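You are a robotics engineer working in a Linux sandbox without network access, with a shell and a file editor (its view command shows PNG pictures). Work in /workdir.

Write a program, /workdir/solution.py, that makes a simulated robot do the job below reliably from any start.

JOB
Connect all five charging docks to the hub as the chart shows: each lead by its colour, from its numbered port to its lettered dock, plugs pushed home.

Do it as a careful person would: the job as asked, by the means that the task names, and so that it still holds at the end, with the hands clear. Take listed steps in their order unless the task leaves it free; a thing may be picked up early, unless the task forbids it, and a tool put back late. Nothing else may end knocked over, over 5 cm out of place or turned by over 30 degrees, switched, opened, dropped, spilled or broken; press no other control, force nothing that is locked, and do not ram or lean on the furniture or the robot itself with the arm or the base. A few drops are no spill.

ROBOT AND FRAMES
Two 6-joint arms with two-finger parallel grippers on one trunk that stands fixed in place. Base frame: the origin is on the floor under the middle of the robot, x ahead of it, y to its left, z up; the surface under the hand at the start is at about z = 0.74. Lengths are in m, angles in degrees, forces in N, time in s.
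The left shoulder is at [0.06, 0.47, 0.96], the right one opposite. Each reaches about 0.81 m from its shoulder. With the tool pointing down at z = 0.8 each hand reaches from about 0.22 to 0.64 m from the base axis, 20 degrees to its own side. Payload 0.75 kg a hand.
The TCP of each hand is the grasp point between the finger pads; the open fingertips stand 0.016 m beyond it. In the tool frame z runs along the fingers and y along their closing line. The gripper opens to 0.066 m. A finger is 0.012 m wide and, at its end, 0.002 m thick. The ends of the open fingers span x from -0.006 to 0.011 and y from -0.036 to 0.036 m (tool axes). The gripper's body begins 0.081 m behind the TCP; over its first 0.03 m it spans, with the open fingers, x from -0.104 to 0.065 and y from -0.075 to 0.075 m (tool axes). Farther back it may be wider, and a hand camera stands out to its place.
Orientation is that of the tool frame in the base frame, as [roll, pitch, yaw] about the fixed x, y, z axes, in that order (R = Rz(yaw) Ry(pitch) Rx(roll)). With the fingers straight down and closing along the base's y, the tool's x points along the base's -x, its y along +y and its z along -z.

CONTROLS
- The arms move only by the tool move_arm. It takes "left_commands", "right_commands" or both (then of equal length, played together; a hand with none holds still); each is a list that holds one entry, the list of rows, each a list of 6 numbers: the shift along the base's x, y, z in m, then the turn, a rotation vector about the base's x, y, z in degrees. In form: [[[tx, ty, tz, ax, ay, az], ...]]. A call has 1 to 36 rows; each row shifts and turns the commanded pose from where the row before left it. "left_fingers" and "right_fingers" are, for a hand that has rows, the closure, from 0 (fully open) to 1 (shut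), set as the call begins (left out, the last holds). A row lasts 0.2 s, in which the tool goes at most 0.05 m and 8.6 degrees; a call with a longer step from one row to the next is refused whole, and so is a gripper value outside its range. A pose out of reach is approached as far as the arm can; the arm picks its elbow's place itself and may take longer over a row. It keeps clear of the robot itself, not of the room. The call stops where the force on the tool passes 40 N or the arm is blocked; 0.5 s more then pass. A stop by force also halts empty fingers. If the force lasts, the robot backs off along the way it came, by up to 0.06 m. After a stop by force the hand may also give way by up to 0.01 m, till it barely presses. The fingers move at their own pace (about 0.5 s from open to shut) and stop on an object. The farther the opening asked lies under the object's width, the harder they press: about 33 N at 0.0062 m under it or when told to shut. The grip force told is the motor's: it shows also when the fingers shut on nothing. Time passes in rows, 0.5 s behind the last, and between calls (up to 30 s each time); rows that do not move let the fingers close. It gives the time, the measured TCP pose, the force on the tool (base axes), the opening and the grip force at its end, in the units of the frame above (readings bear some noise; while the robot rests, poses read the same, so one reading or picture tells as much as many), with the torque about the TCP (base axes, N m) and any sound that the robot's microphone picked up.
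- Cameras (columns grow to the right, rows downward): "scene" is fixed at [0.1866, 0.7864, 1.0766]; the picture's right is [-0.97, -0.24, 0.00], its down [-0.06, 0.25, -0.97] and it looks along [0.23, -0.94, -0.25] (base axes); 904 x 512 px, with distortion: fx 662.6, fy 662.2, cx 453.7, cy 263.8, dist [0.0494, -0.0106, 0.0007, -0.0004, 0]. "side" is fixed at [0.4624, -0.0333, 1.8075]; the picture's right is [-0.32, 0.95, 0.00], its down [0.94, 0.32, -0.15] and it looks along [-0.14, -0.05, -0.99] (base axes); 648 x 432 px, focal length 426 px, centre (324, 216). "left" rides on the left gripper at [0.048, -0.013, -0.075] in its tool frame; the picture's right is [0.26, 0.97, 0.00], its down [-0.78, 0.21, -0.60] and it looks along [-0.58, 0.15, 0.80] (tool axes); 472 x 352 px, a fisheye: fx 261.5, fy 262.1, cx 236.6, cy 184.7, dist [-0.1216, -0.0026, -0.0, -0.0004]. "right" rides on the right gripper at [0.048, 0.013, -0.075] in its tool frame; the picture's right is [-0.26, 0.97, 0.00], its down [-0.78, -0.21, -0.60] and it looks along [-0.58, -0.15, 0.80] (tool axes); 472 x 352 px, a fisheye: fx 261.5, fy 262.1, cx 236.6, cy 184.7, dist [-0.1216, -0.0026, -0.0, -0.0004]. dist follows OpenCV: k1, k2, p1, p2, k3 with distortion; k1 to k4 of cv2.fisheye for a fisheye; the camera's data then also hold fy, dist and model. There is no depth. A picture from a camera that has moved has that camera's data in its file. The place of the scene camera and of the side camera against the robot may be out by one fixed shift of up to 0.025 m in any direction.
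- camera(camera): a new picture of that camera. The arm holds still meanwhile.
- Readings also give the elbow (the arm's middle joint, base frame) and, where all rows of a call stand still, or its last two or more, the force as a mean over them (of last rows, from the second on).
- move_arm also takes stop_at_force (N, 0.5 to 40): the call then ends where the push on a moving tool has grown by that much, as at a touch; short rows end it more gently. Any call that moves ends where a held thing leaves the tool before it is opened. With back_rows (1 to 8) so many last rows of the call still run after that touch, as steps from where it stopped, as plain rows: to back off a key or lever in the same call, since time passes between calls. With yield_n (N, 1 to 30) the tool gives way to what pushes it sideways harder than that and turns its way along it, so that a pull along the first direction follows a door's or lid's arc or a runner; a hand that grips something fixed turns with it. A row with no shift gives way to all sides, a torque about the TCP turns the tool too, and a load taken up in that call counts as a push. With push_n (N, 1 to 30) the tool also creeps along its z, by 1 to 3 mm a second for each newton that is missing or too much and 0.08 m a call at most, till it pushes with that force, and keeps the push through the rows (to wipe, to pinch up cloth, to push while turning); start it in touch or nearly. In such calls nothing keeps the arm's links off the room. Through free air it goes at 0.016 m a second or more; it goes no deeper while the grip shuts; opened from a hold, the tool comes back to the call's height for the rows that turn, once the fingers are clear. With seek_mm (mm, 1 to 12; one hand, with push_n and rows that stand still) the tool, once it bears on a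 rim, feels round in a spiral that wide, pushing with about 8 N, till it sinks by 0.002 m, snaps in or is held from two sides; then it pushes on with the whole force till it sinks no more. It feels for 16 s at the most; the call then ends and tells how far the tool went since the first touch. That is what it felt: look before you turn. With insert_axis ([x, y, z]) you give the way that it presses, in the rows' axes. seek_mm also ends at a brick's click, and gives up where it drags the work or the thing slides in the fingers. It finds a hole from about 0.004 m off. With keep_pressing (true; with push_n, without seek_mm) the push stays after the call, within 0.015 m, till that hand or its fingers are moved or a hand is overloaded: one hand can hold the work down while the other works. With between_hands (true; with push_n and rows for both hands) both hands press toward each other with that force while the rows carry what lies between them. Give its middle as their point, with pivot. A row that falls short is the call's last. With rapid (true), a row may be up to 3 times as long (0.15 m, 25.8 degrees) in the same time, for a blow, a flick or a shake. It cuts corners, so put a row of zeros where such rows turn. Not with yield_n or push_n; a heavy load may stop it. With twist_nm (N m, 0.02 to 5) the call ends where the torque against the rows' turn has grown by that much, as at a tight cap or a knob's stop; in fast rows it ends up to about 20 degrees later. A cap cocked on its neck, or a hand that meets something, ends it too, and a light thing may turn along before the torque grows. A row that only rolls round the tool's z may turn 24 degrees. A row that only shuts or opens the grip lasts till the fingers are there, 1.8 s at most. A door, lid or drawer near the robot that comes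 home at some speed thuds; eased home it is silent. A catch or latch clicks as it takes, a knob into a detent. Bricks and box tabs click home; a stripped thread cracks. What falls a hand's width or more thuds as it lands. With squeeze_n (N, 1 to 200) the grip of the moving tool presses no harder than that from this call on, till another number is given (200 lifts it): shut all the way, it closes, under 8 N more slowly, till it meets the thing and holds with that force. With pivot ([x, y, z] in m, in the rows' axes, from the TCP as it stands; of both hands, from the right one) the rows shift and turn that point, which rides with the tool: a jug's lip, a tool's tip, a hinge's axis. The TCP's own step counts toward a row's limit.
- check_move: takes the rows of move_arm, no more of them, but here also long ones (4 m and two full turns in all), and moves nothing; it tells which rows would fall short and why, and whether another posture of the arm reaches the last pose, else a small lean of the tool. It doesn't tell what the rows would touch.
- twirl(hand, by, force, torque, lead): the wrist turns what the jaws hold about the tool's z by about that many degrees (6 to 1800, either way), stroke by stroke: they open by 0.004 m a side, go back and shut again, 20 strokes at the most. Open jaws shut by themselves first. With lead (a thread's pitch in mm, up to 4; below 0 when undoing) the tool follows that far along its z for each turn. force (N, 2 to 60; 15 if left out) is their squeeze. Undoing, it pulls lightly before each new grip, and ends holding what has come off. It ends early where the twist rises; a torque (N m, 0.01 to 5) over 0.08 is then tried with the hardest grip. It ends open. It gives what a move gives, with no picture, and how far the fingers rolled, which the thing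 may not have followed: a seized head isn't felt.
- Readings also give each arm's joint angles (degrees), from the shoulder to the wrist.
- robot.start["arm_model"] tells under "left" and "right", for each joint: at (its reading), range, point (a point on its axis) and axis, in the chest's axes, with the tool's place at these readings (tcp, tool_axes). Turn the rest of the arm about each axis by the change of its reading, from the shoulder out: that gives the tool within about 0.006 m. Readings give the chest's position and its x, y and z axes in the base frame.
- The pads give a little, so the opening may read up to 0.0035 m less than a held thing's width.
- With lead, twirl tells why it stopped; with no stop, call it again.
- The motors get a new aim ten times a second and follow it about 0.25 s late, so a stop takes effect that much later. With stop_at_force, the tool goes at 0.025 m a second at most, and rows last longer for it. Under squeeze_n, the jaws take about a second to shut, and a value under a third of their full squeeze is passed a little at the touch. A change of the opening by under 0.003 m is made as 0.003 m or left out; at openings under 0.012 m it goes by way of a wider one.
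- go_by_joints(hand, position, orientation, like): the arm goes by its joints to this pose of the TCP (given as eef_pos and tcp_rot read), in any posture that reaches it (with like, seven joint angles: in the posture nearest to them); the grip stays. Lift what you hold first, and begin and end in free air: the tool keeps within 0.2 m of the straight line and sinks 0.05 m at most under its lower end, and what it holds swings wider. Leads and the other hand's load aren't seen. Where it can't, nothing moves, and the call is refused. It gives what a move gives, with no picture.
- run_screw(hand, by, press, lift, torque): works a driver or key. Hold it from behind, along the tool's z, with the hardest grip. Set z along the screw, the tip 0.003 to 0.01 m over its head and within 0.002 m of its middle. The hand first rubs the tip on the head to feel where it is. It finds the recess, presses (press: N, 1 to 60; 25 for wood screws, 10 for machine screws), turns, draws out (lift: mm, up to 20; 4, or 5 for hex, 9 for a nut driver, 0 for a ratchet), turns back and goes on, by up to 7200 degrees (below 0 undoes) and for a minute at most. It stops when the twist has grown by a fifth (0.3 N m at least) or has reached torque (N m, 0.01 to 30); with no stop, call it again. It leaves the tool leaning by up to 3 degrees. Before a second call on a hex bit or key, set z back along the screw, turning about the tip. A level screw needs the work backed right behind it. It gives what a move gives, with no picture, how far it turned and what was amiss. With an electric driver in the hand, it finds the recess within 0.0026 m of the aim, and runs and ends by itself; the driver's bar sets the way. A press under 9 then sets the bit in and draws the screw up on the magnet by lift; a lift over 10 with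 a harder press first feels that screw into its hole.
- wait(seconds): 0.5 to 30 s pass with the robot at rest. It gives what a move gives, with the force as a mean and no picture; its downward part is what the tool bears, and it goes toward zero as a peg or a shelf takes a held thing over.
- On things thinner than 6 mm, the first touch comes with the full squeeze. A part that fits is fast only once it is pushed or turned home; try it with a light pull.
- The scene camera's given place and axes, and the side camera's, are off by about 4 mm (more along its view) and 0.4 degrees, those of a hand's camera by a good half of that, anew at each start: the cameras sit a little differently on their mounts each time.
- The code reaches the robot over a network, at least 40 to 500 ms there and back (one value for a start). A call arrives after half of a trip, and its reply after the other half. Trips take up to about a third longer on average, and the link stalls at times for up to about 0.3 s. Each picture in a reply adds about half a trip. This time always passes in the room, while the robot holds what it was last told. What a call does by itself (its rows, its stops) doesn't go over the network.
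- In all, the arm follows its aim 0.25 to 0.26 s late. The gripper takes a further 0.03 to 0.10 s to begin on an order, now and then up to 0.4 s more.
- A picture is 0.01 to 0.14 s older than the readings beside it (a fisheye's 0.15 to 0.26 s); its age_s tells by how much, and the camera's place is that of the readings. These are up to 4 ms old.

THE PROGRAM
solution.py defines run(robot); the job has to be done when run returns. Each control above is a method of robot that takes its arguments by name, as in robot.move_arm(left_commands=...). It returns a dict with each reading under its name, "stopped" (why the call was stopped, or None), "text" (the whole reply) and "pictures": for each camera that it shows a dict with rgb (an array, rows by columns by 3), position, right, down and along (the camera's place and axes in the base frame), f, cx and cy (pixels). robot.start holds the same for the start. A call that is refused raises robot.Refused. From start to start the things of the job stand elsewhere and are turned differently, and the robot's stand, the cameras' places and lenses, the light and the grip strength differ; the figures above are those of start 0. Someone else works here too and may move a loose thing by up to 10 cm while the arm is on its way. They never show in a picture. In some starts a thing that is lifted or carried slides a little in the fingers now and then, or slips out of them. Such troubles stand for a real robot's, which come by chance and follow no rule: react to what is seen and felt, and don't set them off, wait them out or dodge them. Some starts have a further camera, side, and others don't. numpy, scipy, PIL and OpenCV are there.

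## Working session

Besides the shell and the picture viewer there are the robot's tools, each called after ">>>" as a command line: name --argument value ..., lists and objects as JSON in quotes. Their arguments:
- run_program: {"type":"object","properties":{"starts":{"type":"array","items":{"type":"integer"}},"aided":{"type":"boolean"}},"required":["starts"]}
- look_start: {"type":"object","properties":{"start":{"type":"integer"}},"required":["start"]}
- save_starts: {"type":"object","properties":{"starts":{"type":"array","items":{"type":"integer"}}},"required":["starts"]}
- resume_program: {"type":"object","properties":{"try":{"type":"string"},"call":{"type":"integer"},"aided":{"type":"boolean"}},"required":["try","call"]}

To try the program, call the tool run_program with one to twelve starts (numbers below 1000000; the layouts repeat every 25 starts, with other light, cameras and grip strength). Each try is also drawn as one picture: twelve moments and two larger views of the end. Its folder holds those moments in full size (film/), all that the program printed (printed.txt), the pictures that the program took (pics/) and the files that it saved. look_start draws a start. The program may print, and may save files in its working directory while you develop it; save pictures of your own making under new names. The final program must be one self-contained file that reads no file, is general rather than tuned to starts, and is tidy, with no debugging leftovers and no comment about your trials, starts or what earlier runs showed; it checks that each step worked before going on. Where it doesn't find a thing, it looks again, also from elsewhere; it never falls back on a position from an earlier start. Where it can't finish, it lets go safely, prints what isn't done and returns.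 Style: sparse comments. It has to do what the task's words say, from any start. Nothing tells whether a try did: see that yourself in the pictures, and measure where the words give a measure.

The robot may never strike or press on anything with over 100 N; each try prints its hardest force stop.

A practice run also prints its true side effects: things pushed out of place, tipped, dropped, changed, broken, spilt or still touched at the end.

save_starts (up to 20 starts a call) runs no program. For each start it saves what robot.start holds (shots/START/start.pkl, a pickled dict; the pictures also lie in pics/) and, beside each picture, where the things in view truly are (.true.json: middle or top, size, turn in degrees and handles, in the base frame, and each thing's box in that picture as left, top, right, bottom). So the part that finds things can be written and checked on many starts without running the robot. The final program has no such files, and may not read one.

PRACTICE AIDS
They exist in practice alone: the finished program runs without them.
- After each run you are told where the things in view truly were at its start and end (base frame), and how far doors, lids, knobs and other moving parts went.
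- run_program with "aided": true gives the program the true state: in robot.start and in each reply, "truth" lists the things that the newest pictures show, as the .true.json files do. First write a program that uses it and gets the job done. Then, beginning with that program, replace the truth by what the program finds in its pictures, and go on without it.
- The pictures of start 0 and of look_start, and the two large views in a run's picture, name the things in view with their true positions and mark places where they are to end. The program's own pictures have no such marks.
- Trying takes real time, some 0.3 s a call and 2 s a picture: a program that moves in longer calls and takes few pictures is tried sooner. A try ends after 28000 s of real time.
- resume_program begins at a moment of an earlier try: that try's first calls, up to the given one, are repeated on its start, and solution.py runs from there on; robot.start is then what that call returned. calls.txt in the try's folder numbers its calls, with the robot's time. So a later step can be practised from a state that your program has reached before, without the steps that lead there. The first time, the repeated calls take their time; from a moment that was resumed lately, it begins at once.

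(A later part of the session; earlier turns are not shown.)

>>> resume_program --try "023_start106" --call 413 --aided true

```text
start 106: the program ran to its end; ended at 1047 s after 183 calls; force stops 0; side effects: none; picture: runs/026_start106/film.png
truly, at the start (base frame, m): red lead middle [0.283, 0.036, 0.742]; red flat plug middle [0.366, 0.129, 0.745], turned -63.0 degrees; red round plug middle [0.407, 0.049, 0.746], turned -63.0 degrees; blue lead middle [0.33, -0.301, 0.742]; blue flat plug middle [0.453, -0.327, 0.745], turned -123.0 degrees; blue round plug middle [0.404, -0.403, 0.746], turned -123.0 degrees; yellow lead middle [0.32, -0.104, 0.742]; yellow flat plug middle [0.401, -0.009, 0.745], turned -61.0 degrees; yellow round plug middle [0.444, -0.087, 0.746], turned -61.0 degrees; green lead middle [0.322, 0.364, 0.742]; green flat plug middle [0.442, 0.327, 0.745], turned -128.0 degrees; green round plug middle [0.386, 0.256, 0.746], turned -128.0 degrees; white lead middle [0.273, -0.175, 0.743]; white flat plug middle [0.339, -0.069, 0.745], turned -53.0 degrees; white round plug middle [0.394, -0.14, 0.746], turned -53.0 degrees; docked battery middle [0.572, 0.16, 0.805], turned -90.0 degrees
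truly, at the end (base frame, m): red lead middle [0.43, 0.139, 0.757]; red flat plug middle [0.51, 0.031, 0.773], turned -91.0 degrees; red round plug middle [0.511, 0.25, 0.773], turned -90.0 degrees; blue lead middle [0.403, 0.059, 0.758]; blue flat plug middle [0.51, -0.041, 0.774], turned 90.0 degrees; blue round plug middle [0.511, 0.16, 0.774], turned 89.0 degrees; yellow lead middle [0.41, -0.056, 0.753]; yellow flat plug middle [0.51, 0.067, 0.773], turned -90.0 degrees; yellow round plug middle [0.511, -0.175, 0.774], turned -90.0 degrees; green lead middle [0.413, -0.133, 0.757]; green flat plug middle [0.51, -0.005, 0.774], turned -90.0 degrees; green round plug middle [0.511, -0.265, 0.773], turned -89.0 degrees; white lead middle [0.418, -0.216, 0.755]; white flat plug middle [0.51, -0.077, 0.774], turned -90.0 degrees; white round plug middle [0.511, -0.355, 0.773], turned -90.0 degrees; docked battery middle [0.572, -0.265, 0.805], turned -90.0 degrees
794 the grip on the blue lead's flat plug is not right (8.9 mm)
1045 calls 182 time 1045.0
```

```bash
cd /workdir; ls; wc -l src/*.py; cat build.py; cat t1.py; cat resume.py; cat dev.py
```

```text
a1.py
a2.py
a3.py
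b1.py
b2.py
build.py
c1.py
cam.py
d1.py
dev.py
e1.py
e2.py
e3.py
e4.py
ev.py
exp_base.py
f1.py
f2.py
fault.py
ins.py
ins2.py
k1.py
kin.py
l1.py
l2.py
lg.sh
lib.py
m1.py
m2.py
m3.py
ov.py
oz.py
p1.py
p2.py
p3.py
p4.py
p5.py
pics
poses004.pkl
poses004b.pkl
probe2.py
probe_base.py
q1.py
r1.py
resume.py
runs
s1.py
s2.py
s3.py
s4.py
s5.py
shots
solution.py
src
src_v1
src_v2
src_v3
src_v4
src_v5
src_v6
start0
sub.py
sv.py
t1.py
t2.py
t3.py
t4.py
t5.py
t6.py
t7.py
t8.py
trk0.py
v
v1.py
v2.py
v3.py
views011.pkl
w1.py
w2.py
x1.py
y1.py
y2.py
y3.py
y4.py
y5.py
y6.py
   153 src/a_base.py
   160 src/b_arm.py
   174 src/c_view.py
   245 src/d_bench.py
   217 src/e_plugs.py
    91 src/f_read.py
   269 src/g_place.py
   351 src/h_hand.py
   280 src/i_order.py
   207 src/j_job.py
  2147 total
import glob,sys
s=''.join(open(f).read() for f in sorted(glob.glob('/workdir/src/[a-z]_*.py')))
if 'final' in sys.argv: s=''.join(l for l in s.splitlines(True) if not l.rstrip().endswith('# dev'))
else: s+=open('/workdir/dev.py').read()
open('/workdir/solution.py','w').write(s); compile(s,'solution.py','exec'); print(len(s.splitlines()),'lines')
FROM, VIEW = "023_start106", 111
def test(job, robot):
    planner = Planner(job)
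    for p in job.plugs: planner.side[p] = 1 if p.kind == "flat" else -1
    planner.leads.sort(key=lambda lead: "ywrbg".index(lead[0].colour[0]))
    job.work_through(planner)


def resumed(robot):
    D = pickle.load(open(f"/workdir/runs/{FROM}/log.pkl", "rb"))
    spy = Spy(robot); spy.start = D["start"]
    job = Job(spy)
    reply = robot.wait(seconds=0.5)
    for arm in job.arms:
        arm.sense(reply); arm.restart(4)
        if arm.pose[2, 3] < 0.85:
            arm.grip(0.035); arm.move(shifted(arm.pose, (-0.01, 0, 0.06)), free=False)
    V = D["views"]; d = V[min(VIEW, len(V) - 1)]
    for part, place in zip([Hub] + [Dock] * 5, d["places"]):
        job.bench.add(part, place[:2], (1e-3, 1e-3))
    job.bench.state, job.bench.cov = d["state"].copy(), np.float64(d["cov"]) + 1e-9 * np.eye(len(d["state"]))
    for arm in job.arms:
        own = [v for v in V[:VIEW + 1] if v["side"] == arm.side][-1]
        arm.mount, job.neutral[arm] = own["mount"], own["neutral"]
    docks = 1 + np.argsort(-d["places"][1:, 1])
    chart = dict(yellow=(0, 2), red=(1, 0), green=(2, 3), blue=(3, 1), white=(4, 4))
    for p in job.plugs:
        key = p.colour, p.kind
        p.part, p.offset = (0, Hub.SOCKETS[chart[p.colour][0]]) if p.kind == "flat" else (docks[chart[p.colour][1]], Dock.SOCKETS[0])
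        p.home, p.handled = key in d["home"], True
        last = [v["seen"][key] for v in V[:VIEW + 1] if key in v["seen"]]
        p.last = last[-1]
        if key in d["seen"]:
            p.seen = Sighting(*key, d["seen"][key], 0.75, 3)
    for arm in job.arms:
        job.park(arm)
    for y in (0.3, 0.1, -0.1, -0.3):
        job.scan_from(0.31, y, 0.91, 15 * DEG)
    return job


def run(robot):
    try:
        job = resumed(robot)
        test(job, robot)
    except Exception:
        print(traceback.format_exc())
    pickle.dump(dict(views=DEV["views"], start={}, over=DEV["over"]), open("log.pkl", "wb"))
    print("calls", DEV["calls"], "time", DEV["time"])


LIMIT = 1e9


import pickle, time, traceback
np.set_printoptions(precision=1, suppress=True, linewidth=200)
DEV = dict(views=[], calls=0, time=0, over=[])
LIMIT = 1200


LOG = open("notes.txt", "w")
plain_print = print


def note(*words):
    plain_print(*[round(w, 1) if isinstance(w, float) else w for w in words], flush=True, file=LOG)


def print(*words):
    note("##", *words)
    plain_print(f"{DEV['time']:.0f}", *words)


def overtime():
    return DEV["time"] > LIMIT


def overhead():
    try:
        rgb = DEV["robot"].camera(camera="side")["pictures"]["side"]["rgb"]
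    except Exception:
        return
    DEV["calls"] += 1
    DEV["over"].append(rgb)
    note(f"      [over {len(DEV['over']) - 1}]")


def keep(work, view):
    view.index = len(DEV["views"])
    note(f"      [view {view.index} call {DEV['calls']} t {DEV['time']:.0f} {view.arm.side} fit {view.fit:.2f}]")
    DEV["views"].append(dict(pic=DEV["pic"], truth=DEV["truth"], side=view.arm.side, q=view.q, pose=view.pose, mount=view.arm.mount,
                             width=view.arm.width, tracked=view.tracked, state=work.bench.state.copy(), cov=work.bench.cov.astype(np.float32),
                             places=work.bench.places(), marks=[], home=[(p.colour, p.kind) for p in work.plugs if p.home],
                             seen={(p.colour, p.kind): p.seen.pose for p in work.plugs if p.seen}, neutral=work.neutral.get(view.arm)))


def mark(view, plug, pose):
    DEV["views"][view.index]["marks"].append((plug.colour, plug.kind, pose))


class Spy:
    def __init__(self, robot):
        self.robot, self.start, self.Refused = robot, robot.start, robot.Refused
        DEV["robot"] = robot

    def camera(self, camera):
        reply = self.robot.camera(camera=camera)
        DEV["pic"], DEV["truth"] = reply["pictures"][camera], reply.get("truth")
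        DEV["calls"] += 1
        return reply

    def go_by_joints(self, **options):
        print("      !! go_by_joints")
        return self.robot.go_by_joints(**options)

    def move_arm(self, **options):
        reply = self.robot.move_arm(**options)
        DEV["calls"] += 1
        DEV["time"] = reply.get("time", 0)
        for line in reply["text"].splitlines():
            if "heard" in line and "snap" not in line or "out of reach" in line:
                print("      !!", line)
        if reply.get("stopped"):
            side = "left" if "left_commands" in options else "right"
            note("      STOP", DEV["calls"], side, reply["stopped"], np.array(reply[side + "_eef_pos"]) * 1000, reply[side + "_joint angles"], reply[side + "_wrist_force"])
        return reply


plain_run = run


def run(robot):
    try:
        plain_run(Spy(robot))
    except Exception:
        traceback.print_exc()
        print(traceback.format_exc())
    start = {k: v for k, v in robot.start.items()}
    pickle.dump(dict(views=DEV["views"], start=start, over=DEV["over"]), open("log.pkl", "wb"))
    print("calls", DEV["calls"], "time", DEV["time"], "cpu", time.process_time())
```

```bash
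cd /workdir; cat src/j_job.py
```

```text
# ---------------------------------------------------------------- the job

class Job(Workplace):
    def __init__(self, robot):
        super().__init__(robot)
        self.upper, self.known_inserters, self.known_takers = {}, {}, {}

    def errands(self, plug):
        return [Errand(self, arm, plug, pitch) for pitch in PITCHES for arm in self.arms]

    def inserters(self, plug):
        if plug not in self.known_inserters:
            self.known_inserters[plug] = [errand for errand in self.errands(plug) if errand.ease_in() > 0.1]
        return self.known_inserters[plug]

    def takers(self, plug):
        """The errands that can take a plug up as it lies: by its body if possible, or else by its cable."""
        def able(errands):
            for errand in errands:
                errand.ease = errand.ease_at(plug.seen.pose)
            return [errand for errand in errands if errand.ease > 0.1]

        if plug.seen and plug not in self.known_takers:
            direct = able(self.errands(plug))
            tugs = (able([Tug(self, arm, plug, pitch, length, skew) for pitch in PITCHES for arm in self.arms])
                    for length, skew in Tug.GRIPS if self.snags(plug, self.trail(plug, plug.seen.pose, length)) < 15)
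            self.known_takers[plug] = direct if direct and not plug.covered else next(filter(None, tugs), direct)
        return self.known_takers.get(plug, [])

    def scan_from(self, x, y, z, pitch):
        arm = max(self.arms, key=lambda arm: arm.sign * y + 0.02 * (arm not in self.parked))
        pose = tool_pose((x, y, z), 0, pitch)
        return self.scan(arm, pose, Arm.OPEN) if self.leeway(arm, pose) > -0.1 else None

    def search(self, plug, looks):
        """Looks for a plug, first near where it was."""
        ys, near = self.bench.places()[:, 1], self.pose_of(plug)[:2, 3]
        stations = [(np.hypot(x + ahead - near[0], y - near[1]), x, y, z, (pitch + 10 * (abs(y) < 0.2)) * DEG)
                    for x, z, pitch, ahead in ((0.33, 0.9, 5, 0.05), (0.26, 0.88, 5, 0.05), (0.4, 0.87, 5, 0.05), (0.23, 0.87, -30, -0.03))
                    for y in np.arange(ys.min() - 0.15 + 0.03 * (plug.failures % 3), ys.max() + 0.2, 0.09)]
        for _, *station in sorted(stations)[:looks]:
            if not (plug.seen and plug.seen.score > 0.66):
                self.scan_from(*station)

    def crossings(self, planner, first, second):
        """Looks where two leads cross; gives for each place the lead on top, the place nearest to the plugs first."""
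        near = np.array([behind(self.pose_of(end), back) for lead, other in ((first, second), (second, first))
                         for end in lead for back in np.arange(0, 0.19, 0.02)
                         if outside(hull(planner.area(other[0])), behind(self.pose_of(end), back)) < 0.012])
        evidence = {}
        for x, aside in ((0.25, 0), (0.27, 0.045), (0.24, -0.045)) if len(near) > 4 else ():
            plan = self.scan_from(x, near[:, 1].mean() + aside, 0.86, 5 * DEG)
            for place, value in plan.crossings(first[0].colour, second[0].colour) if plan else ():
                if np.linalg.norm(near - place, axis=1).min() < 0.04:
                    place = next((known for known in evidence if np.linalg.norm(place - known) < 0.02), tuple(place))
                    evidence[place] = evidence.get(place, 0) + value
        if len(near) > 4: note("crossing", first[0].colour, second[0].colour, [(round(p[0] * 100), round(p[1] * 100), round(float(v), 2)) for p, v in evidence.items()])  # dev
        least = np.clip(0.5 * max(map(abs, evidence.values()), default=0), 0.1, 0.6)
        places = sorted(evidence, key=lambda place: sum(self.nearest(lead, place)[0] for lead in (first, second)))
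        return [(place, first if evidence[place] > 0 else second) for place in places if abs(evidence[place]) > least]

    def nearest(self, lead, place):
        """The distance of a lead's nearer plug from a place, and that plug."""
        return min(((np.linalg.norm(self.pose_of(end)[:2, 3] - place), end) for end in lead), key=lambda pair: pair[0])

    def sort_out(self, planner, first, second):
        """Finds which of two leads lies on top; where they are hooked together, lifts one off the first crossing."""
        for _ in range(4):
            crossings = self.crossings(planner, first, second)
            if not crossings:
                return
            (front, top), (rear, under) = crossings[0], next((c for c in crossings if c[1] != crossings[0][1]), crossings[0])
            self.upper[frozenset((first[0].colour, second[0].colour))] = under[0].colour
            self.known_takers = {}
            move = under != top and planner.unhook(self.nearest(top, front)[1], self.nearest(under, front)[1], rear)
            if not move:
                return
            try:
                self.handle(planner, move.errand, move.spot)
            except Trouble as trouble:
                print(trouble)
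            overhead()  # dev

    def handle(self, planner, errand, spot):
        """Carries a plug to its socket, or to the pose spot on the table."""
        plug = errand.plug
        note(plug, plug.label, errand.arm.side + "tug" * isinstance(errand, Tug), round(errand.pitch / DEG), "from", plug.seen.place * 1000, round(heading(plug.seen.pose) / DEG), "via", None if spot is None else (spot[:2, 3] * 1000, round(heading(spot) / DEG)))  # dev
        try:
            errand.take()
            planner.note_lift(plug)
            self.cables[plug.colour][:], self.sharpness[:], plug.covered = 0, 2.2, False
            if spot is None:
                errand.insert()
            else:
                plug.tried.append(spot[1, 3])
                errand.lay(spot)
        except Trouble as trouble:
            plug.mishaps[errand.arm, errand.pitch] += trouble.WEIGHT
            if not isinstance(trouble, Moved):
                self.recover(errand)
            raise

    def recover(self, errand):
        """Lays a plug that is still in the hand back where it was, or else lifts the empty hand clear."""
        arm, plug, tool = errand.arm, errand.plug, self.bench.true(errand.arm)
        if errand.grasp is not None and errand.origin is not None and errand.holds():
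            self.move(arm, shifted(tool, min(0, self.bench.front() - 0.05 - tool[0, 3]) * X), step=0.012, free=False)
            return errand.lay(errand.origin)
        if errand.origin is not None and not plug.home:
            plug.last = errand.shape.lying(*tool[:2, 3], facing(tool))
            plug.home = np.linalg.norm(tool[:3, 3] - self.socket(plug)) < 0.06
        plug.doubted = plug.home
        errand.let_go(Errand.TIGHT_MARGIN)
        self.scan(arm)

    def verify(self, plug):
        """Looks closely whether a plug is home, and presses it in if it stands out."""
        errand = easiest(self.errands(plug), Errand.ease_in)
        tool, colouring = grasp_pose(plug.shape, self.seated(plug), errand.pitch), 0
        for back, aside in ((0.02, 0), (0.035, 0.025), (0.01, -0.02)):
            view = self.scan(errand.arm, shifted(backed(tool, back, 0.05), aside * errand.arm.sign * Y), 0.04).view
            gap, colouring = self.gap(view, plug), colouring + self.colouring(view, plug) / 3
            if gap is not None and gap < 2.2 * MM:
                break
        plug.doubted = False
        if gap is None and (colouring < 0.5 or plug.colour == "white"):
            plug.home, plug.last = False, self.seated(plug, -0.04)
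            raise Trouble(f"{plug} has come out")
        if gap is not None and gap > 2.2 * MM:
            plug.failures += 1
            try:
                errand.push_home(gap)
            except Trouble:
                self.recover(errand)
                raise

    def step(self, planner, plug):
        """Makes the next move toward connecting a plug."""
        for other in self.plugs:
            if not other.home and not other.seen and (other is plug or other.failures < 2):
                self.search(other, 50 if other is plug else 5)
                other.failures += not other.seen
        self.known_takers = {}
        move = planner.next_move()
        if not move:
            plug.seen, plug.tried = None, []
            raise Trouble(f"{plug} cannot be taken up")
        self.handle(planner, move.errand, move.spot)
        overhead()  # dev

    def work_through(self, planner):
        """Goes on till every plug is home or given up; tells whether any had to be moved."""
        moved = False
        for _ in range(80):
            popped = any("pop" in arm.heard for arm in self.arms)
            for arm in self.arms:
                arm.heard.clear()
            for plug in self.plugs:
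                plug.doubted = plug.home and (plug.doubted or popped)
            doubted = [plug for plug in self.plugs if plug.doubted and not plug.given_up]
            plug = min(doubted, key=lambda plug: self.socket(plug)[1]) if doubted else planner.next_plug()
            if overtime(): return False  # dev
            if plug is None:
                break
            try:
                if doubted:
                    self.verify(plug)
                else:
                    moved = True
                    self.step(planner, plug)
            except Trouble as trouble:
                print(trouble)
                plug.failures += trouble.WEIGHT
        return moved

    def connect(self):
        """Connects the leads, then looks over all plugs again till nothing is left to put right."""
        for plug in self.plugs:
            self.search(plug, 6)
        planner = Planner(self)
        for first, second in itertools.combinations(planner.leads, 2):
            self.sort_out(planner, first, second)
        self.work_through(planner)
        for _ in range(3):
            for plug in self.plugs:
                plug.doubted, plug.failures = plug.home, min(plug.failures, Plug.PATIENCE / 2)
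            if not self.work_through(planner):
                return


def run(robot):
    job = Job(robot)
    try:
        job.survey()
        job.connect()
    except Trouble as trouble:
        print(trouble)
    for arm in job.arms:
        try:
            job.park(arm)
        except Trouble as trouble:
            print(trouble)
    for plug in job.plugs:
        if not plug.home or plug.doubted:
            print(f"not done: {plug} is not home")
```

```bash
cd /workdir; cat src/a_base.py src/b_arm.py
```

```text
"""Connects the five charging docks to the hub as the chart shows, guided by the two hand cameras."""
import itertools
from collections import Counter, namedtuple

import cv2
import numpy as np
from scipy.ndimage import gaussian_filter1d
from scipy.optimize import linear_sum_assignment
from scipy.spatial.transform import Rotation

MM = 0.001
DEG = np.pi / 180
TABLE = 0.74
X, Y, Z = np.eye(3)


class Trouble(Exception):
    """A step did not work out."""
    WEIGHT = 1


class Moved(Trouble):
    """A plug no longer lies as it did when the step was planned."""
    WEIGHT = 0.25


# ---------------------------------------------------------------- geometry

def rot(vector):
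    return cv2.Rodrigues(np.array(vector, float))[0]


def rotvec(matrix):
    return Rotation.from_matrix(matrix).as_rotvec()


def frame(place=(0, 0, 0), turn=np.eye(3)):
    pose = np.eye(4)
    pose[:3, :3], pose[:3, 3] = turn, place
    return pose


def from_axes(place, axes):
    u, _, vt = np.linalg.svd(np.transpose(axes))
    return frame(place, u @ vt)


def inverse(pose):
    return frame(-pose[:3, 3] @ pose[:3, :3], pose[:3, :3].T)


def transform(pose, points):
    return np.asarray(points) @ pose[:3, :3].T + pose[:3, 3]


def shifted(pose, by):
    return frame(pose[:3, 3] + by, pose[:3, :3])


def twist(start, end):
    return np.r_[end[:3, 3] - start[:3, 3], rotvec(end[:3, :3] @ start[:3, :3].T)]


def twisted(pose, by):
    return frame(pose[:3, 3] + by[:3], rot(by[3:]) @ pose[:3, :3])


def heading(pose):
    return np.arctan2(pose[1, 0], pose[0, 0])


def tool_pose(place, yaw=0.0, pitch=0.0):
    """Fingers down, leaning ahead by pitch, with the camera behind them."""
    return frame(place, rot(yaw * Z) @ rot(-pitch * Y) @ np.diag([-1.0, 1.0, -1.0]))


def facing(tool):
    return np.arctan2(-tool[0, 1], tool[1, 1])


def unit(vectors):
    return vectors / (np.linalg.norm(vectors, axis=-1, keepdims=True) + 1e-12)


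def ramp(value, low, high):
    return np.clip((value - low) / (high - low), 0, 1)


def box(low, high):
    return np.array([(x, y, z) for x in (low[0], high[0]) for y in (low[1], high[1]) for z in (low[2], high[2])])


class Chain:
    """Kinematics of one arm."""
    JOINTS = [0, 1, 3, 4, 5, 6]
    REACH = 0.588
    HEEL, RAIL = box((65, -25, -111), (65, 25, -81)) * MM, (0.178, 0.835)

    def __init__(self, start, side):
        model = start["arm_model"][side]
        chest = from_axes(start["chest position"], start["chest axes"])
        self.zero = np.radians(model["at"])[self.JOINTS]
        self.limits = np.radians(model["range"])[self.JOINTS]
        self.points = transform(chest, np.array(model["point"])[self.JOINTS])
        self.axes = unit(np.array(model["axis"])[self.JOINTS]) @ chest[:3, :3].T
        self.tool = chest @ from_axes(model["tcp"], model["tool_axes"])
        self.wrist = transform(inverse(self.tool), self.points[4])

    def forward(self, q):
        """The tool's pose and its Jacobian."""
        turn, shift, axes, points = np.eye(3), np.zeros(3), [], []
        for axis, point, angle in zip(self.axes, self.points, q - self.zero):
            axes.append(turn @ axis)
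            points.append(turn @ point + shift)
            turn = turn @ rot(axis * angle)
            shift = points[-1] - turn @ point
        pose = frame(shift, turn) @ self.tool
        return pose, np.vstack([np.cross(axes, pose[:3, 3] - points).T, np.transpose(axes)])

    def solve(self, pose, q):
        q = np.array(q)
        for _ in range(40):
            now, jacobian = self.forward(q)
            error = twist(now, pose)
            if np.abs(error).max() < 1e-6:
                break
            step = np.linalg.solve(jacobian.T @ jacobian + 1e-6 * np.eye(6), jacobian.T @ error)
            q += step * min(1, 0.5 / np.abs(step).max())
        if q[4] < 0:
            q[3:] = q[3] + np.pi, -q[4], q[5] + np.pi
        return (q + np.pi) % (2 * np.pi) - np.pi

    def stretch(self, pose):
        return np.linalg.norm(transform(pose, self.wrist) - self.points[1])

    def stages(self, start, end, q):
        """Poses on the line between two, turned so that the wrist neither straightens nor meets a limit."""
        first, last = self.solve(start, q), self.solve(end, q)
        shares = np.linspace(0, 1, int(np.abs(last - first)[3:].max() / (50 * DEG)) + 2)[1:-1]
        return [frame(start[:3, 3] + share * (end - start)[:3, 3], self.forward(first + share * (last - first))[0][:3, :3])
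                for share in shares]

    def leeway(self, pose, q):
        """How far the posture is from full stretch, the robot's body, joint limits and a straight wrist; below 0 is unusable."""
        rail = (transform(pose, self.HEEL)[:, ::2] - self.RAIL).max(1).min()
        room = min(self.REACH - self.stretch(pose), np.linalg.norm(transform(pose, self.wrist)[:2]) - 0.155, rail) / 0.03
        if room < 0:
            return room
        q = self.solve(pose, q)
        if np.abs(twist(self.forward(q)[0], pose)).max() > 1e-4:
            return -1.0
        limit = np.minimum(q - self.limits[:, 0], self.limits[:, 1] - q).min()
        return min(room, (limit - 6 * DEG) / (15 * DEG), (q[4] - 12 * DEG) / (15 * DEG))


# ---------------------------------------------------------------- arm

class Arm:
    """Drives one soft arm to poses as its motors read them, making up for friction and sag."""
    PLAY = np.radians([0.28, 0.68, 0.42, 0.14, 0.07, 0.26])
    STIFFNESS = np.array([1.25, 3.5, 3.5, 1.2, 4.0, 1.0]) / DEG
    SCATTER = np.radians([0.1, 0.17, 0.22, 0.3, 0.25, 0.35])
    MOST_LOAD = 6.3 * DEG
    OPEN = 0.066

    def __init__(self, robot, side):
        self.robot, self.side = robot, side
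        self.sign = 1 if side == "left" else -1
        self.chain, self.heard = Chain(robot.start, side), set()
        self.sense(robot.start)
        self.aim, self.way, self.slack = self.q.copy(), np.zeros(6), np.zeros(6)
        self.nominal = self.mount = inverse(self.pose) @ picture_pose(robot.start["pictures"][side])
        self.droop = np.r_[0, 0, 8 * MM, np.radians([0, -0.5, 0, -0.95, -0.3, 0])]
        self.droop_cov = np.diag(np.r_[np.full(3, 3 * MM), np.radians([1, 1, 0.5, 0.3, 0.3, 0.2])] ** 2)
        self.rest = self.chain.solve(tool_pose((0.35, 0.25 * self.sign, 0.95), 0, 15 * DEG), self.q)

    def sense(self, reply):
        def reading(name):
            return reply[f"{self.side}_{name}"]
        turn = Rotation.from_euler("xyz", reading("tcp_rot"), degrees=True).as_matrix()
        self.pose = frame(reading("eef_pos"), turn)
        joints = np.radians(reading("joint angles"))[Chain.JOINTS]
        self.q, self.flipped = self.chain.solve(self.pose, joints), joints[4] < 0
        self.width, self.force = reading("width"), np.array(reading("wrist_force"))
        self.stopped = reply.get("stopped")
        sounds = " ".join(line for line in reply.get("text", "").splitlines() if "heard" in line)
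        self.heard |= {sound for sound in ("snap", "pop") if sound in sounds}

    def droop_terms(self, q):
        """Joint offsets from the aim, per unit of a fixed pose offset and of gravity's sag."""
        pose, jacobian = self.chain.forward(q)
        terms = np.zeros((6, 9))
        terms[:, :6] = np.linalg.solve(jacobian.T @ jacobian + 1e-5 * np.eye(6), jacobian.T)
        terms[:, 3:6] = terms[:, 3:6] @ pose[:3, :3]
        terms[[1, 2, 4], [6, 7, 8]] = jacobian[2, [1, 2, 4]] / [0.4, 0.4, 0.1]
        return terms

    def aim_for(self, q, way):
        """The aim that leaves the joints at q when they come along way."""
        return q - self.droop_terms(q) @ self.droop + np.clip(way / (0.1 * DEG), -1, 1) * self.PLAY

    def send(self, aims, opening=None, still=0, **options):
        rows, last = [], self.chain.forward(self.aim)[0]
        for aim in aims:
            pose = self.chain.forward(aim)[0]
            step = twist(last, pose)
            count = int(max(np.linalg.norm(step[:3]) / 0.048, np.linalg.norm(step[3:]) / (8.3 * DEG))) + 1
            rows += [np.r_[step[:3], step[3:] / DEG] / count] * count
            last = pose
        rows = np.array(rows + [np.zeros(6)] * still)
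        if opening is not None:
            options[f"{self.side}_fingers"] = float(1 - opening / self.OPEN)
        for part in np.array_split(rows, -(-len(rows) // 36)):
            try:
                reply = self.robot.move_arm(**{f"{self.side}_commands": [part.tolist()]}, **options)
            except self.robot.Refused as refusal:
                raise Trouble(f"a move was refused: {refusal}")
            self.sense(reply)
            if self.stopped or "out of reach" in reply["text"]:
                self.restart(1 if self.stopped else 4)
                self.stopped = self.stopped or "out of reach"
                return
        if aims:
            self.aim = aims[-1]

    def restart(self, doubt):
        """After a move that was cut short, the aim is about where the arm stands."""
        self.aim, self.droop[:6] = self.q.copy(), 0
        self.droop_cov[:6, :6] += np.diag(np.r_[np.full(3, 2 * MM), np.full(3, 0.5 * DEG)] ** 2) * doubt ** 2

    def unflip(self):
        """Brings a wrist that has bent backward into its usual posture."""
        angles = Rotation.from_matrix(self.pose[:3, :3]).as_euler("xyz", degrees=True)
        try:
            self.sense(self.robot.go_by_joints(hand=self.side, position=self.pose[:3, 3].tolist(), orientation=angles.tolist(),
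                                               like=np.insert(self.q / DEG, 2, 0).tolist()))
        except self.robot.Refused as refusal:
            raise Trouble(f"a move was refused: {refusal}")
        self.restart(4)

    def learn(self, way):
        moved = np.abs(way) > 0.1 * DEG
        terms = self.droop_terms(self.q)[moved]
        error = (self.q - self.aim + np.sign(way) * self.PLAY)[moved] - terms @ self.droop
        self.droop_cov += np.diag(np.r_[np.full(3, 0.25 * MM), np.full(3, 0.05 * DEG), np.zeros(3)] ** 2)
        spread = terms @ self.droop_cov @ terms.T + np.diag(self.SCATTER[moved] ** 2)
        if error @ np.linalg.solve(spread, error) < 60:
            gain = self.droop_cov @ terms.T @ np.linalg.inv(spread)
            self.droop = self.droop + gain @ error
            self.droop_cov = self.droop_cov - gain @ terms @ self.droop_cov

    def move(self, *poses, step=0.035, opening=None, still=0, free=True):
        """Goes through the poses in straight lines, slowing toward the last."""
        path, last = [self.q], self.pose
        for pose in poses:
            if self.chain.stretch(pose) > Chain.REACH + 0.008:
                raise Trouble("a pose is out of reach")
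            change = twist(last, pose)
            rows = max(np.linalg.norm(change[:3]) / step, np.linalg.norm(change[3:]) / (6.5 * DEG))
            easing = pose is poses[-1] and rows > 1.5
            count = int(rows * (1.5 if easing else 1)) + 1
            for t in np.arange(1, count + 1) / count:
                path.append(self.chain.solve(twisted(last, change * (t * t * (3 - 2 * t) if easing else t)), path[-1]))
            last = pose
        aims, way = [], np.zeros(6)
        for before, q in zip(path, path[1:]):
            way = q - before + np.clip(way, -0.1 * DEG, 0.1 * DEG) * (np.abs(q - before) < 0.1 * DEG)
            aims.append(self.aim_for(q, way))
        self.send(aims, opening, still)
        if self.stopped:
            raise Trouble(f"the {self.side} arm was stopped: {self.stopped}")
        if free:
            self.learn(way if len(aims) > 1 else self.q - path[0])
        self.way, ran = np.sign(way), (np.abs(self.q - path[0]) > 0.15 * DEG) & free
        self.slack = np.where(ran, self.aim - self.q - self.way * self.PLAY, -self.droop_terms(self.q) @ self.droop)

    def creep(self, pose, rows=2, free=True):
        """A short step on from the last move, for which the joints are expected to trail as they just did."""
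        q, before = self.chain.solve(pose, self.q), self.q
        self.way = np.where(np.abs(q - before) > 0.03 * DEG, np.sign(q - before), self.way)
        aim = q + self.slack + self.way * self.PLAY
        self.send([self.aim + (aim - self.aim) * (row + 1) / rows for row in range(rows)])
        ran = ((self.q - before) * self.way > 0.05 * DEG) & free
        self.slack += 0.5 * ran * (self.aim - self.q - self.way * self.PLAY - self.slack)

    def press(self, pose, push):
        """Holds the pose and presses with the force push, slanting it where the shoulder is too weak."""
        q = self.chain.solve(pose, self.q)
        give = self.chain.forward(q)[1][:3] / self.STIFFNESS
        excess = push @ give[:, 0] - np.clip(push @ give[:, 0], -self.MOST_LOAD, self.MOST_LOAD)
        load = (push - excess / give[1, 0] * Y) @ give
        aim = q + self.slack + self.way * self.PLAY + load * min(1, self.MOST_LOAD / np.abs(load).max())
        self.send([(self.aim + aim) / 2, aim], still=1)

    def relieve(self, force):
        """Takes this force off what the tool bears on."""
        self.send([self.aim + force @ self.chain.forward(self.q)[1][:3] / self.STIFFNESS])

    def grip(self, opening):
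        self.send([], opening, still=1)

    def picture(self):
        return self.robot.camera(camera=self.side)["pictures"][self.side]

    def view(self):
        """A new picture with the joint angles it belongs to; the fingers are masked."""
        picture = self.picture()
        view = View(picture, self.mount)
        self.pose = picture_pose(picture) @ inverse(self.nominal)
        self.q = self.chain.solve(self.pose, self.q)
        view.arm, view.q = self, self.q
        view.free[view.cover(fingers(np.eye(4), self.width), 3)] = 0
        return view
```

```bash
cd /workdir; cat src/g_place.py
```

```text
# ---------------------------------------------------------------- what is where

class Plug:
    PATIENCE = 8

    def __init__(self, colour, kind):
        self.colour, self.kind, self.shape = colour, kind, SHAPES[kind]
        self.partner = self.part = self.offset = self.label = self.seen = self.last = None
        self.home = self.doubted = self.covered = self.handled = False
        self.failures, self.asides, self.tugs, self.tried, self.mishaps = 0, 0, 0, [], Counter()

    @property
    def given_up(self):
        return self.failures >= self.PATIENCE

    def __str__(self):
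        return f"the {self.colour} lead's {self.kind} plug"


def hull_points(corners, count):
    """Points along all lines between the corners."""
    shares = np.linspace(0, 1, count)[:, None]
    return np.concatenate([a + shares * (b - a) for k, a in enumerate(corners) for b in corners[:k]])


class Workplace:
    """Keeps track of the hub, the docks, the plugs and the cables, and moves the arms between them."""
    CRUISE = 0.825
    BODY = np.mgrid[-104:66:13, -75:76:12.5, -81:-112:-30].reshape(3, -1).T * MM

    def __init__(self, robot):
        self.arms = [Arm(robot, side) for side in ("left", "right")]
        self.bench = Bench(self.arms)
        self.plugs = [Plug(colour, kind) for colour in TINTS for kind in SHAPES]
        for index, plug in enumerate(self.plugs):
            plug.partner = self.plugs[index ^ 1]
        self.cables = {colour: np.zeros(Plan.GRID.shape[:2], np.float32) for colour in TINTS}
        self.sharpness = np.full(Plan.GRID.shape[:2], 2.2, np.float32)
        self.neutral, self.unseen, self.parked = {}, set(self.arms), set()

    def socket(self, plug):
        return self.bench.places()[plug.part] + plug.offset

    def seated(self, plug, depth=None):
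        """The plug's pose when it is home, or with its tip that deep in its socket."""
        return frame(self.socket(plug) + (plug.shape.travel if depth is None else depth) * X - plug.shape.tip)

    def pose_of(self, plug):
        """Where a plug is, or else where it most likely is."""
        if plug.home:
            return self.seated(plug)
        known = [pose for pose in (plug.last, plug.partner.last) if pose is not None]
        return known[0] if known else self.seated(plug, -0.1)

    def standing(self):
        return self.bench.bodies() + [transform(self.seated(plug), body) for plug in self.plugs if plug.home
                                      for body in plug.shape.bodies]

    def clearance(self, tool, width, plugs=True):
        """The hand's distance from the hub, the docks, the plugs in them and the chart behind."""
        points = np.concatenate([transform(tool, self.BODY)] + [hull_points(side, 8) for side in fingers(tool, width)[:2]])
        bodies = self.standing() if plugs else self.bench.bodies()
        outside = [np.maximum(np.maximum(body.min(0) - points, points - body.max(0)), 0) for body in bodies]
        return min(np.linalg.norm(outside, axis=2).min(), self.bench.front() + 0.11 - points[:, 0].max())

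    def leeway(self, arm, *poses):
        """How easily the arm truly takes these poses, up to 1; below 0 it cannot."""
        if max(arm.chain.stretch(pose) for pose in poses) > Chain.REACH + 0.03:
            return -1
        return min([arm.chain.leeway(self.bench.reading_for(arm, pose), arm.rest) for pose in poses] + [1])

    def move(self, arm, *poses, **options):
        self.parked.discard(arm)
        arm.move(*[self.bench.reading_for(arm, pose) for pose in poses], **options)

    def creep(self, arm, pose, rows=2, free=True):
        arm.creep(self.bench.reading_for(arm, pose), rows, free)

    def travel(self, arm, pose, opening=None):
        """Goes to a pose over everything that lies on the table, with the other arm out of the way."""
        for other in self.arms:
            if other is not arm and other not in self.parked:
                self.park(other)
        self.fly(arm, pose, opening)

    def fly(self, arm, pose, opening=None):
        now, way = self.bench.true(arm), []
        change = twist(now, pose)
        if np.linalg.norm(change[:2]) > 0.03 or np.linalg.norm(change[3:]) > 15 * DEG:
            way = [shifted(end, (min(0, self.bench.front() - 0.06 - end[0, 3]) if self.bench.parts else 0, 0,
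                                 max(0, self.CRUISE - end[2, 3]))) for end in (now, pose)]
            if arm.flipped:
                self.move(arm, way[0], shifted(way[0], 0.08 * Z), free=False)
                arm.unflip()
            way[1:1] = arm.chain.stages(*way, arm.rest)
            way = [end for end in way if min(np.linalg.norm(twist(end, other)[:3]) for other in (now, pose)) > 3 * MM]
        self.move(arm, *way, pose, opening=opening, still=1)

    def park(self, arm):
        self.fly(arm, tool_pose((0.33, 0.38 * arm.sign, 0.98), 0, 5 * DEG), Arm.OPEN)
        self.parked.add(arm)

    def look(self, arm, held=None):
        """A picture that corrects the hand's pose; held is what hides part of it, in the tool's frame."""
        view = arm.view()
        self.bench.advance(view)
        free = view.free
        if held:
            view.free = free * ~view.cover([transform(self.bench.true(arm), body) for body in held], 3)
        if not self.bench.parts:
            self.bench.find_hub(view)
        else:
            self.bench.track(view, tries=4000 if arm in self.unseen else 1000)
        if view.tracked:
            self.unseen.discard(arm)
        view.free = free
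        keep(self, view)  # dev
        return view

    def chart_table(self, view):
        """Notes the cables and the loose plugs that a view shows, and gives its plan."""
        plan = Plan(view, self.bench.front(), self.standing())
        if plan.neutral is not None:
            self.neutral[view.arm] = plan.neutral
        clear = plan.valid & (plan.detail > self.sharpness)
        self.sharpness[clear] = np.minimum(plan.detail[clear], 3.2)
        for colour, layer in plan.colours.items():
            self.cables[colour][clear] = layer[clear]
            self.note_plugs(plan, colour)
        return plan

    def note_plugs(self, plan, colour):
        loose = [plug for plug in self.plugs if plug.colour == colour and not plug.home]
        fresh = [new for new in (plan.plugs(colour) if loose else []) if not self.in_socket(new, plan.view)]
        trust = {new: new.trust for new in fresh}
        for old in [plug.seen for plug in loose if plug.seen and not plan.overlooks(plug.seen)]:
            same = [new for new in fresh if np.linalg.norm(new.place - old.place) < 0.02]
            if not same:
                trust[old] = old.trust * (0.55 if any(new.kind == old.kind for new in fresh) else 0.97)
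            elif same[0].trust < 0.7 * old.trust:
                trust.pop(same[0], None)
                trust[old] = old.trust
        sightings = sorted(trust, key=trust.get, reverse=True)[:len(loose)]

        def mismatch(plugs):
            """Ends are told apart by their looks, and where they look alike by where they were laid."""
            unlike = [plug.kind != sighting.kind for plug, sighting in zip(plugs, sightings)]
            return sum(unlike), sum(np.linalg.norm(plug.last[:3, 3] - sighting.place)
                                    for plug, sighting in zip(plugs, sightings) if plug.handled), unlike

        for plug in loose:
            plug.seen = None
        for plug, sighting in zip(min(itertools.permutations(loose, len(sightings)), key=mismatch), sightings):
            plug.seen, plug.last = sighting, sighting.pose

    def in_socket(self, sighting, view):
        """Whether what seems to lie on the table is a plug that is home."""
        sight = unit(sighting.place - view.eye)
        return any(np.linalg.norm(np.cross(self.seated(plug)[:3, 3] - view.eye, sight)) < 0.02
                   for plug in self.plugs if plug.home and plug.colour == sighting.colour)

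    def scan(self, arm, pose=None, opening=None):
        if pose is not None:
            self.travel(arm, pose, opening)
        plan = self.chart_table(self.look(arm))
        for plug in self.plugs:
            if plug.home and plan.view.tracked and self.colouring(plan.view, plug) < 0.25:
                plug.doubted = True
        return plan

    def colouring(self, view, plug):
        """How much of its colour shows where a plug is when home; 1 if that place is not in plain sight."""
        top = transform(self.seated(plug), np.mgrid[-12:9:2, -3:4:3, 3:4].reshape(3, -1).T * MM)
        if np.linalg.norm(top[0] - view.eye) > 0.2 or not view.shows(top).all():
            return 1
        return likeness(sample(view.rgb, view.project(top)), self.neutral[view.arm], plug.colour).mean()

    def gap(self, view, plug):
        """How far a plug stands out from being home; None if it does not show at its socket."""
        spread = [3 * MM, 0.7 * MM, 0.5 * MM, 1 * DEG, 1.5 * DEG, 1.5 * DEG]
        fits = [fit_plug(view, self.neutral[view.arm], plug.colour, plug.kind, shifted(self.seated(plug), -out * MM * X),
                         spread, reaches=(4, 3, 2, 2)) for out in (0, 3.5, 7)]
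        pose, share = max(fits, key=lambda fit: fit[1])
        note("  gap", plug.colour, plug.kind, f"share {share:.2f} colour {self.colouring(view, plug):.2f}", (pose - self.seated(plug))[:3, 3] * 1000)  # dev
        mark(view, plug, pose)  # dev
        return self.seated(plug)[0, 3] - pose[0, 3] if share > 0.35 else None

    def clutter(self, colour, lying, half=20):
        """Square millimetres of a lead on a lying plug or where the fingers come down beside it."""
        points = transform(lying, np.mgrid[-12:13, -half:half + 1, :1].reshape(3, -1).T * MM)
        return float(sample(self.cables[colour], Plan.cells(points)).sum())

    def cover(self, plug, lying):
        """Square millimetres of cable that lie on a plug, or that its own lead has where the fingers come down."""
        cells = np.mgrid[-13:17, -19:20, :1].reshape(3, -1).T * MM
        beside, cells = np.abs(cells[:, 1]) - plug.shape.width / 2, Plan.cells(transform(lying, cells))
        return sum(sample(layer, cells[beside > 5 * MM if colour == plug.colour else beside < -2.5 * MM]).sum()
                   for colour, layer in self.cables.items())

    def snags(self, plug, pose):
        """Square millimetres of other leads between the fingers when they come down on a plug's cable."""
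        cells = Plan.cells(transform(pose, np.mgrid[-8:9, -10:11, :1].reshape(3, -1).T * MM))
        return sum(sample(layer, cells).sum() for colour, layer in self.cables.items() if colour != plug.colour)

    def trail(self, plug, lying, length):
        """The pose of a plug's cable at this length from the plug's middle."""
        pose, ahead = lying @ frame(-0.023 * X), np.mgrid[-13:-3:2, -1:2, :1].reshape(3, -1).T * MM
        count = max(1, round((length - 0.023) / 0.005))
        for _ in range(count):
            bends = [pose @ frame(turn=rot(bend * DEG * Z)) for bend in (0, -6, 6, -12, 12)]
            pose = max(bends, key=lambda bend: sample(self.cables[plug.colour], Plan.cells(transform(bend, ahead))).sum())
            pose = pose @ frame((0.023 - length) / count * X)
        return pose

    def survey(self):
        """Finds the hub and the docks, reads their labels and the chart, and gives each plug its socket."""
        for arm in self.arms:
            self.park(arm)
            arm.mount = fit_mount(arm.picture(), arm.nominal)
        views, chart = [], None
        for ahead, aside, rise in ((0, 0, 0), (0.03, 0.06, -0.03), (-0.02, -0.05, 0.02), (0.05, 0.12, -0.05)):
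            for arm in self.arms:
                for x, y, z, pitch in ((0.33, 0.06, 0.93, 35), (0.38, 0.05, 0.95, 70), (0.31, 0.05, 0.93, 20),
                                       (0.33, 0.22, 0.93, 25), (0.33, 0.38, 0.93, 20)):
                    if pitch > 60 and (chart or not self.bench.parts):
                        continue
                    self.travel(arm, tool_pose((x + ahead, (y + aside) * arm.sign, z + rise), 0, pitch * DEG))
                    view = self.look(arm)
                    if pitch > 60:
                        chart = read_chart(view, self.bench.front() + 0.135)
                    elif view.tracked:
                        self.bench.find_docks(view)
                        views.append(view)
                    if pitch < 60 and arm not in self.unseen:
                        self.chart_table(view)
            sockets = self.name_sockets(views)
            if chart and sockets:
                for plug in self.plugs:
                    plug.label = chart[plug.colour][plug.kind == Dock.KIND]
                    plug.part, plug.offset = sockets[plug.label]
                return
        raise Trouble("the hub, the docks and the chart could not all be made out")

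    def name_sockets(self, views):
        """For each label its part and the socket's place on that; None while that is in doubt.

        A dock whose label fits no letter is forgotten, so that it is looked for anew.
        """
        scores, sockets = {}, {}
        for index, (part, place) in enumerate(zip(self.bench.parts, self.bench.places())):
            for number, socket in enumerate(part.SOCKETS):
                seen = [label for view in views for label in label_scores(view, part, place + socket)]
                weights = [rows * max(fit.max(), 0.01) ** 3 for fit, rows in seen]
                scores[index, number] = np.average([fit for fit, _ in seen], 0, weights) if seen else np.zeros(len(part.LABELS))
        note("labels", np.array([np.sort(s)[-2:] * 100 for s in scores.values()]).round().ravel())  # dev
        wrong = [index for (index, _), fit in scores.items() if self.bench.parts[index] is Dock and fit.max() < 0.62]
        for index in wrong[::-1]:
            self.bench.drop(index)
        if wrong or len(self.bench.parts) <= len(Dock.LABELS):
            return None
        for part in (Hub, Dock):
            keys = [key for key in scores if self.bench.parts[key[0]] is part]
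            names = assignment(np.array([scores[key] for key in keys]))
            if names is None:
                return None
            sockets.update({part.LABELS[name]: (index, part.SOCKETS[number]) for (index, number), name in zip(keys, names)})
        return sockets
```

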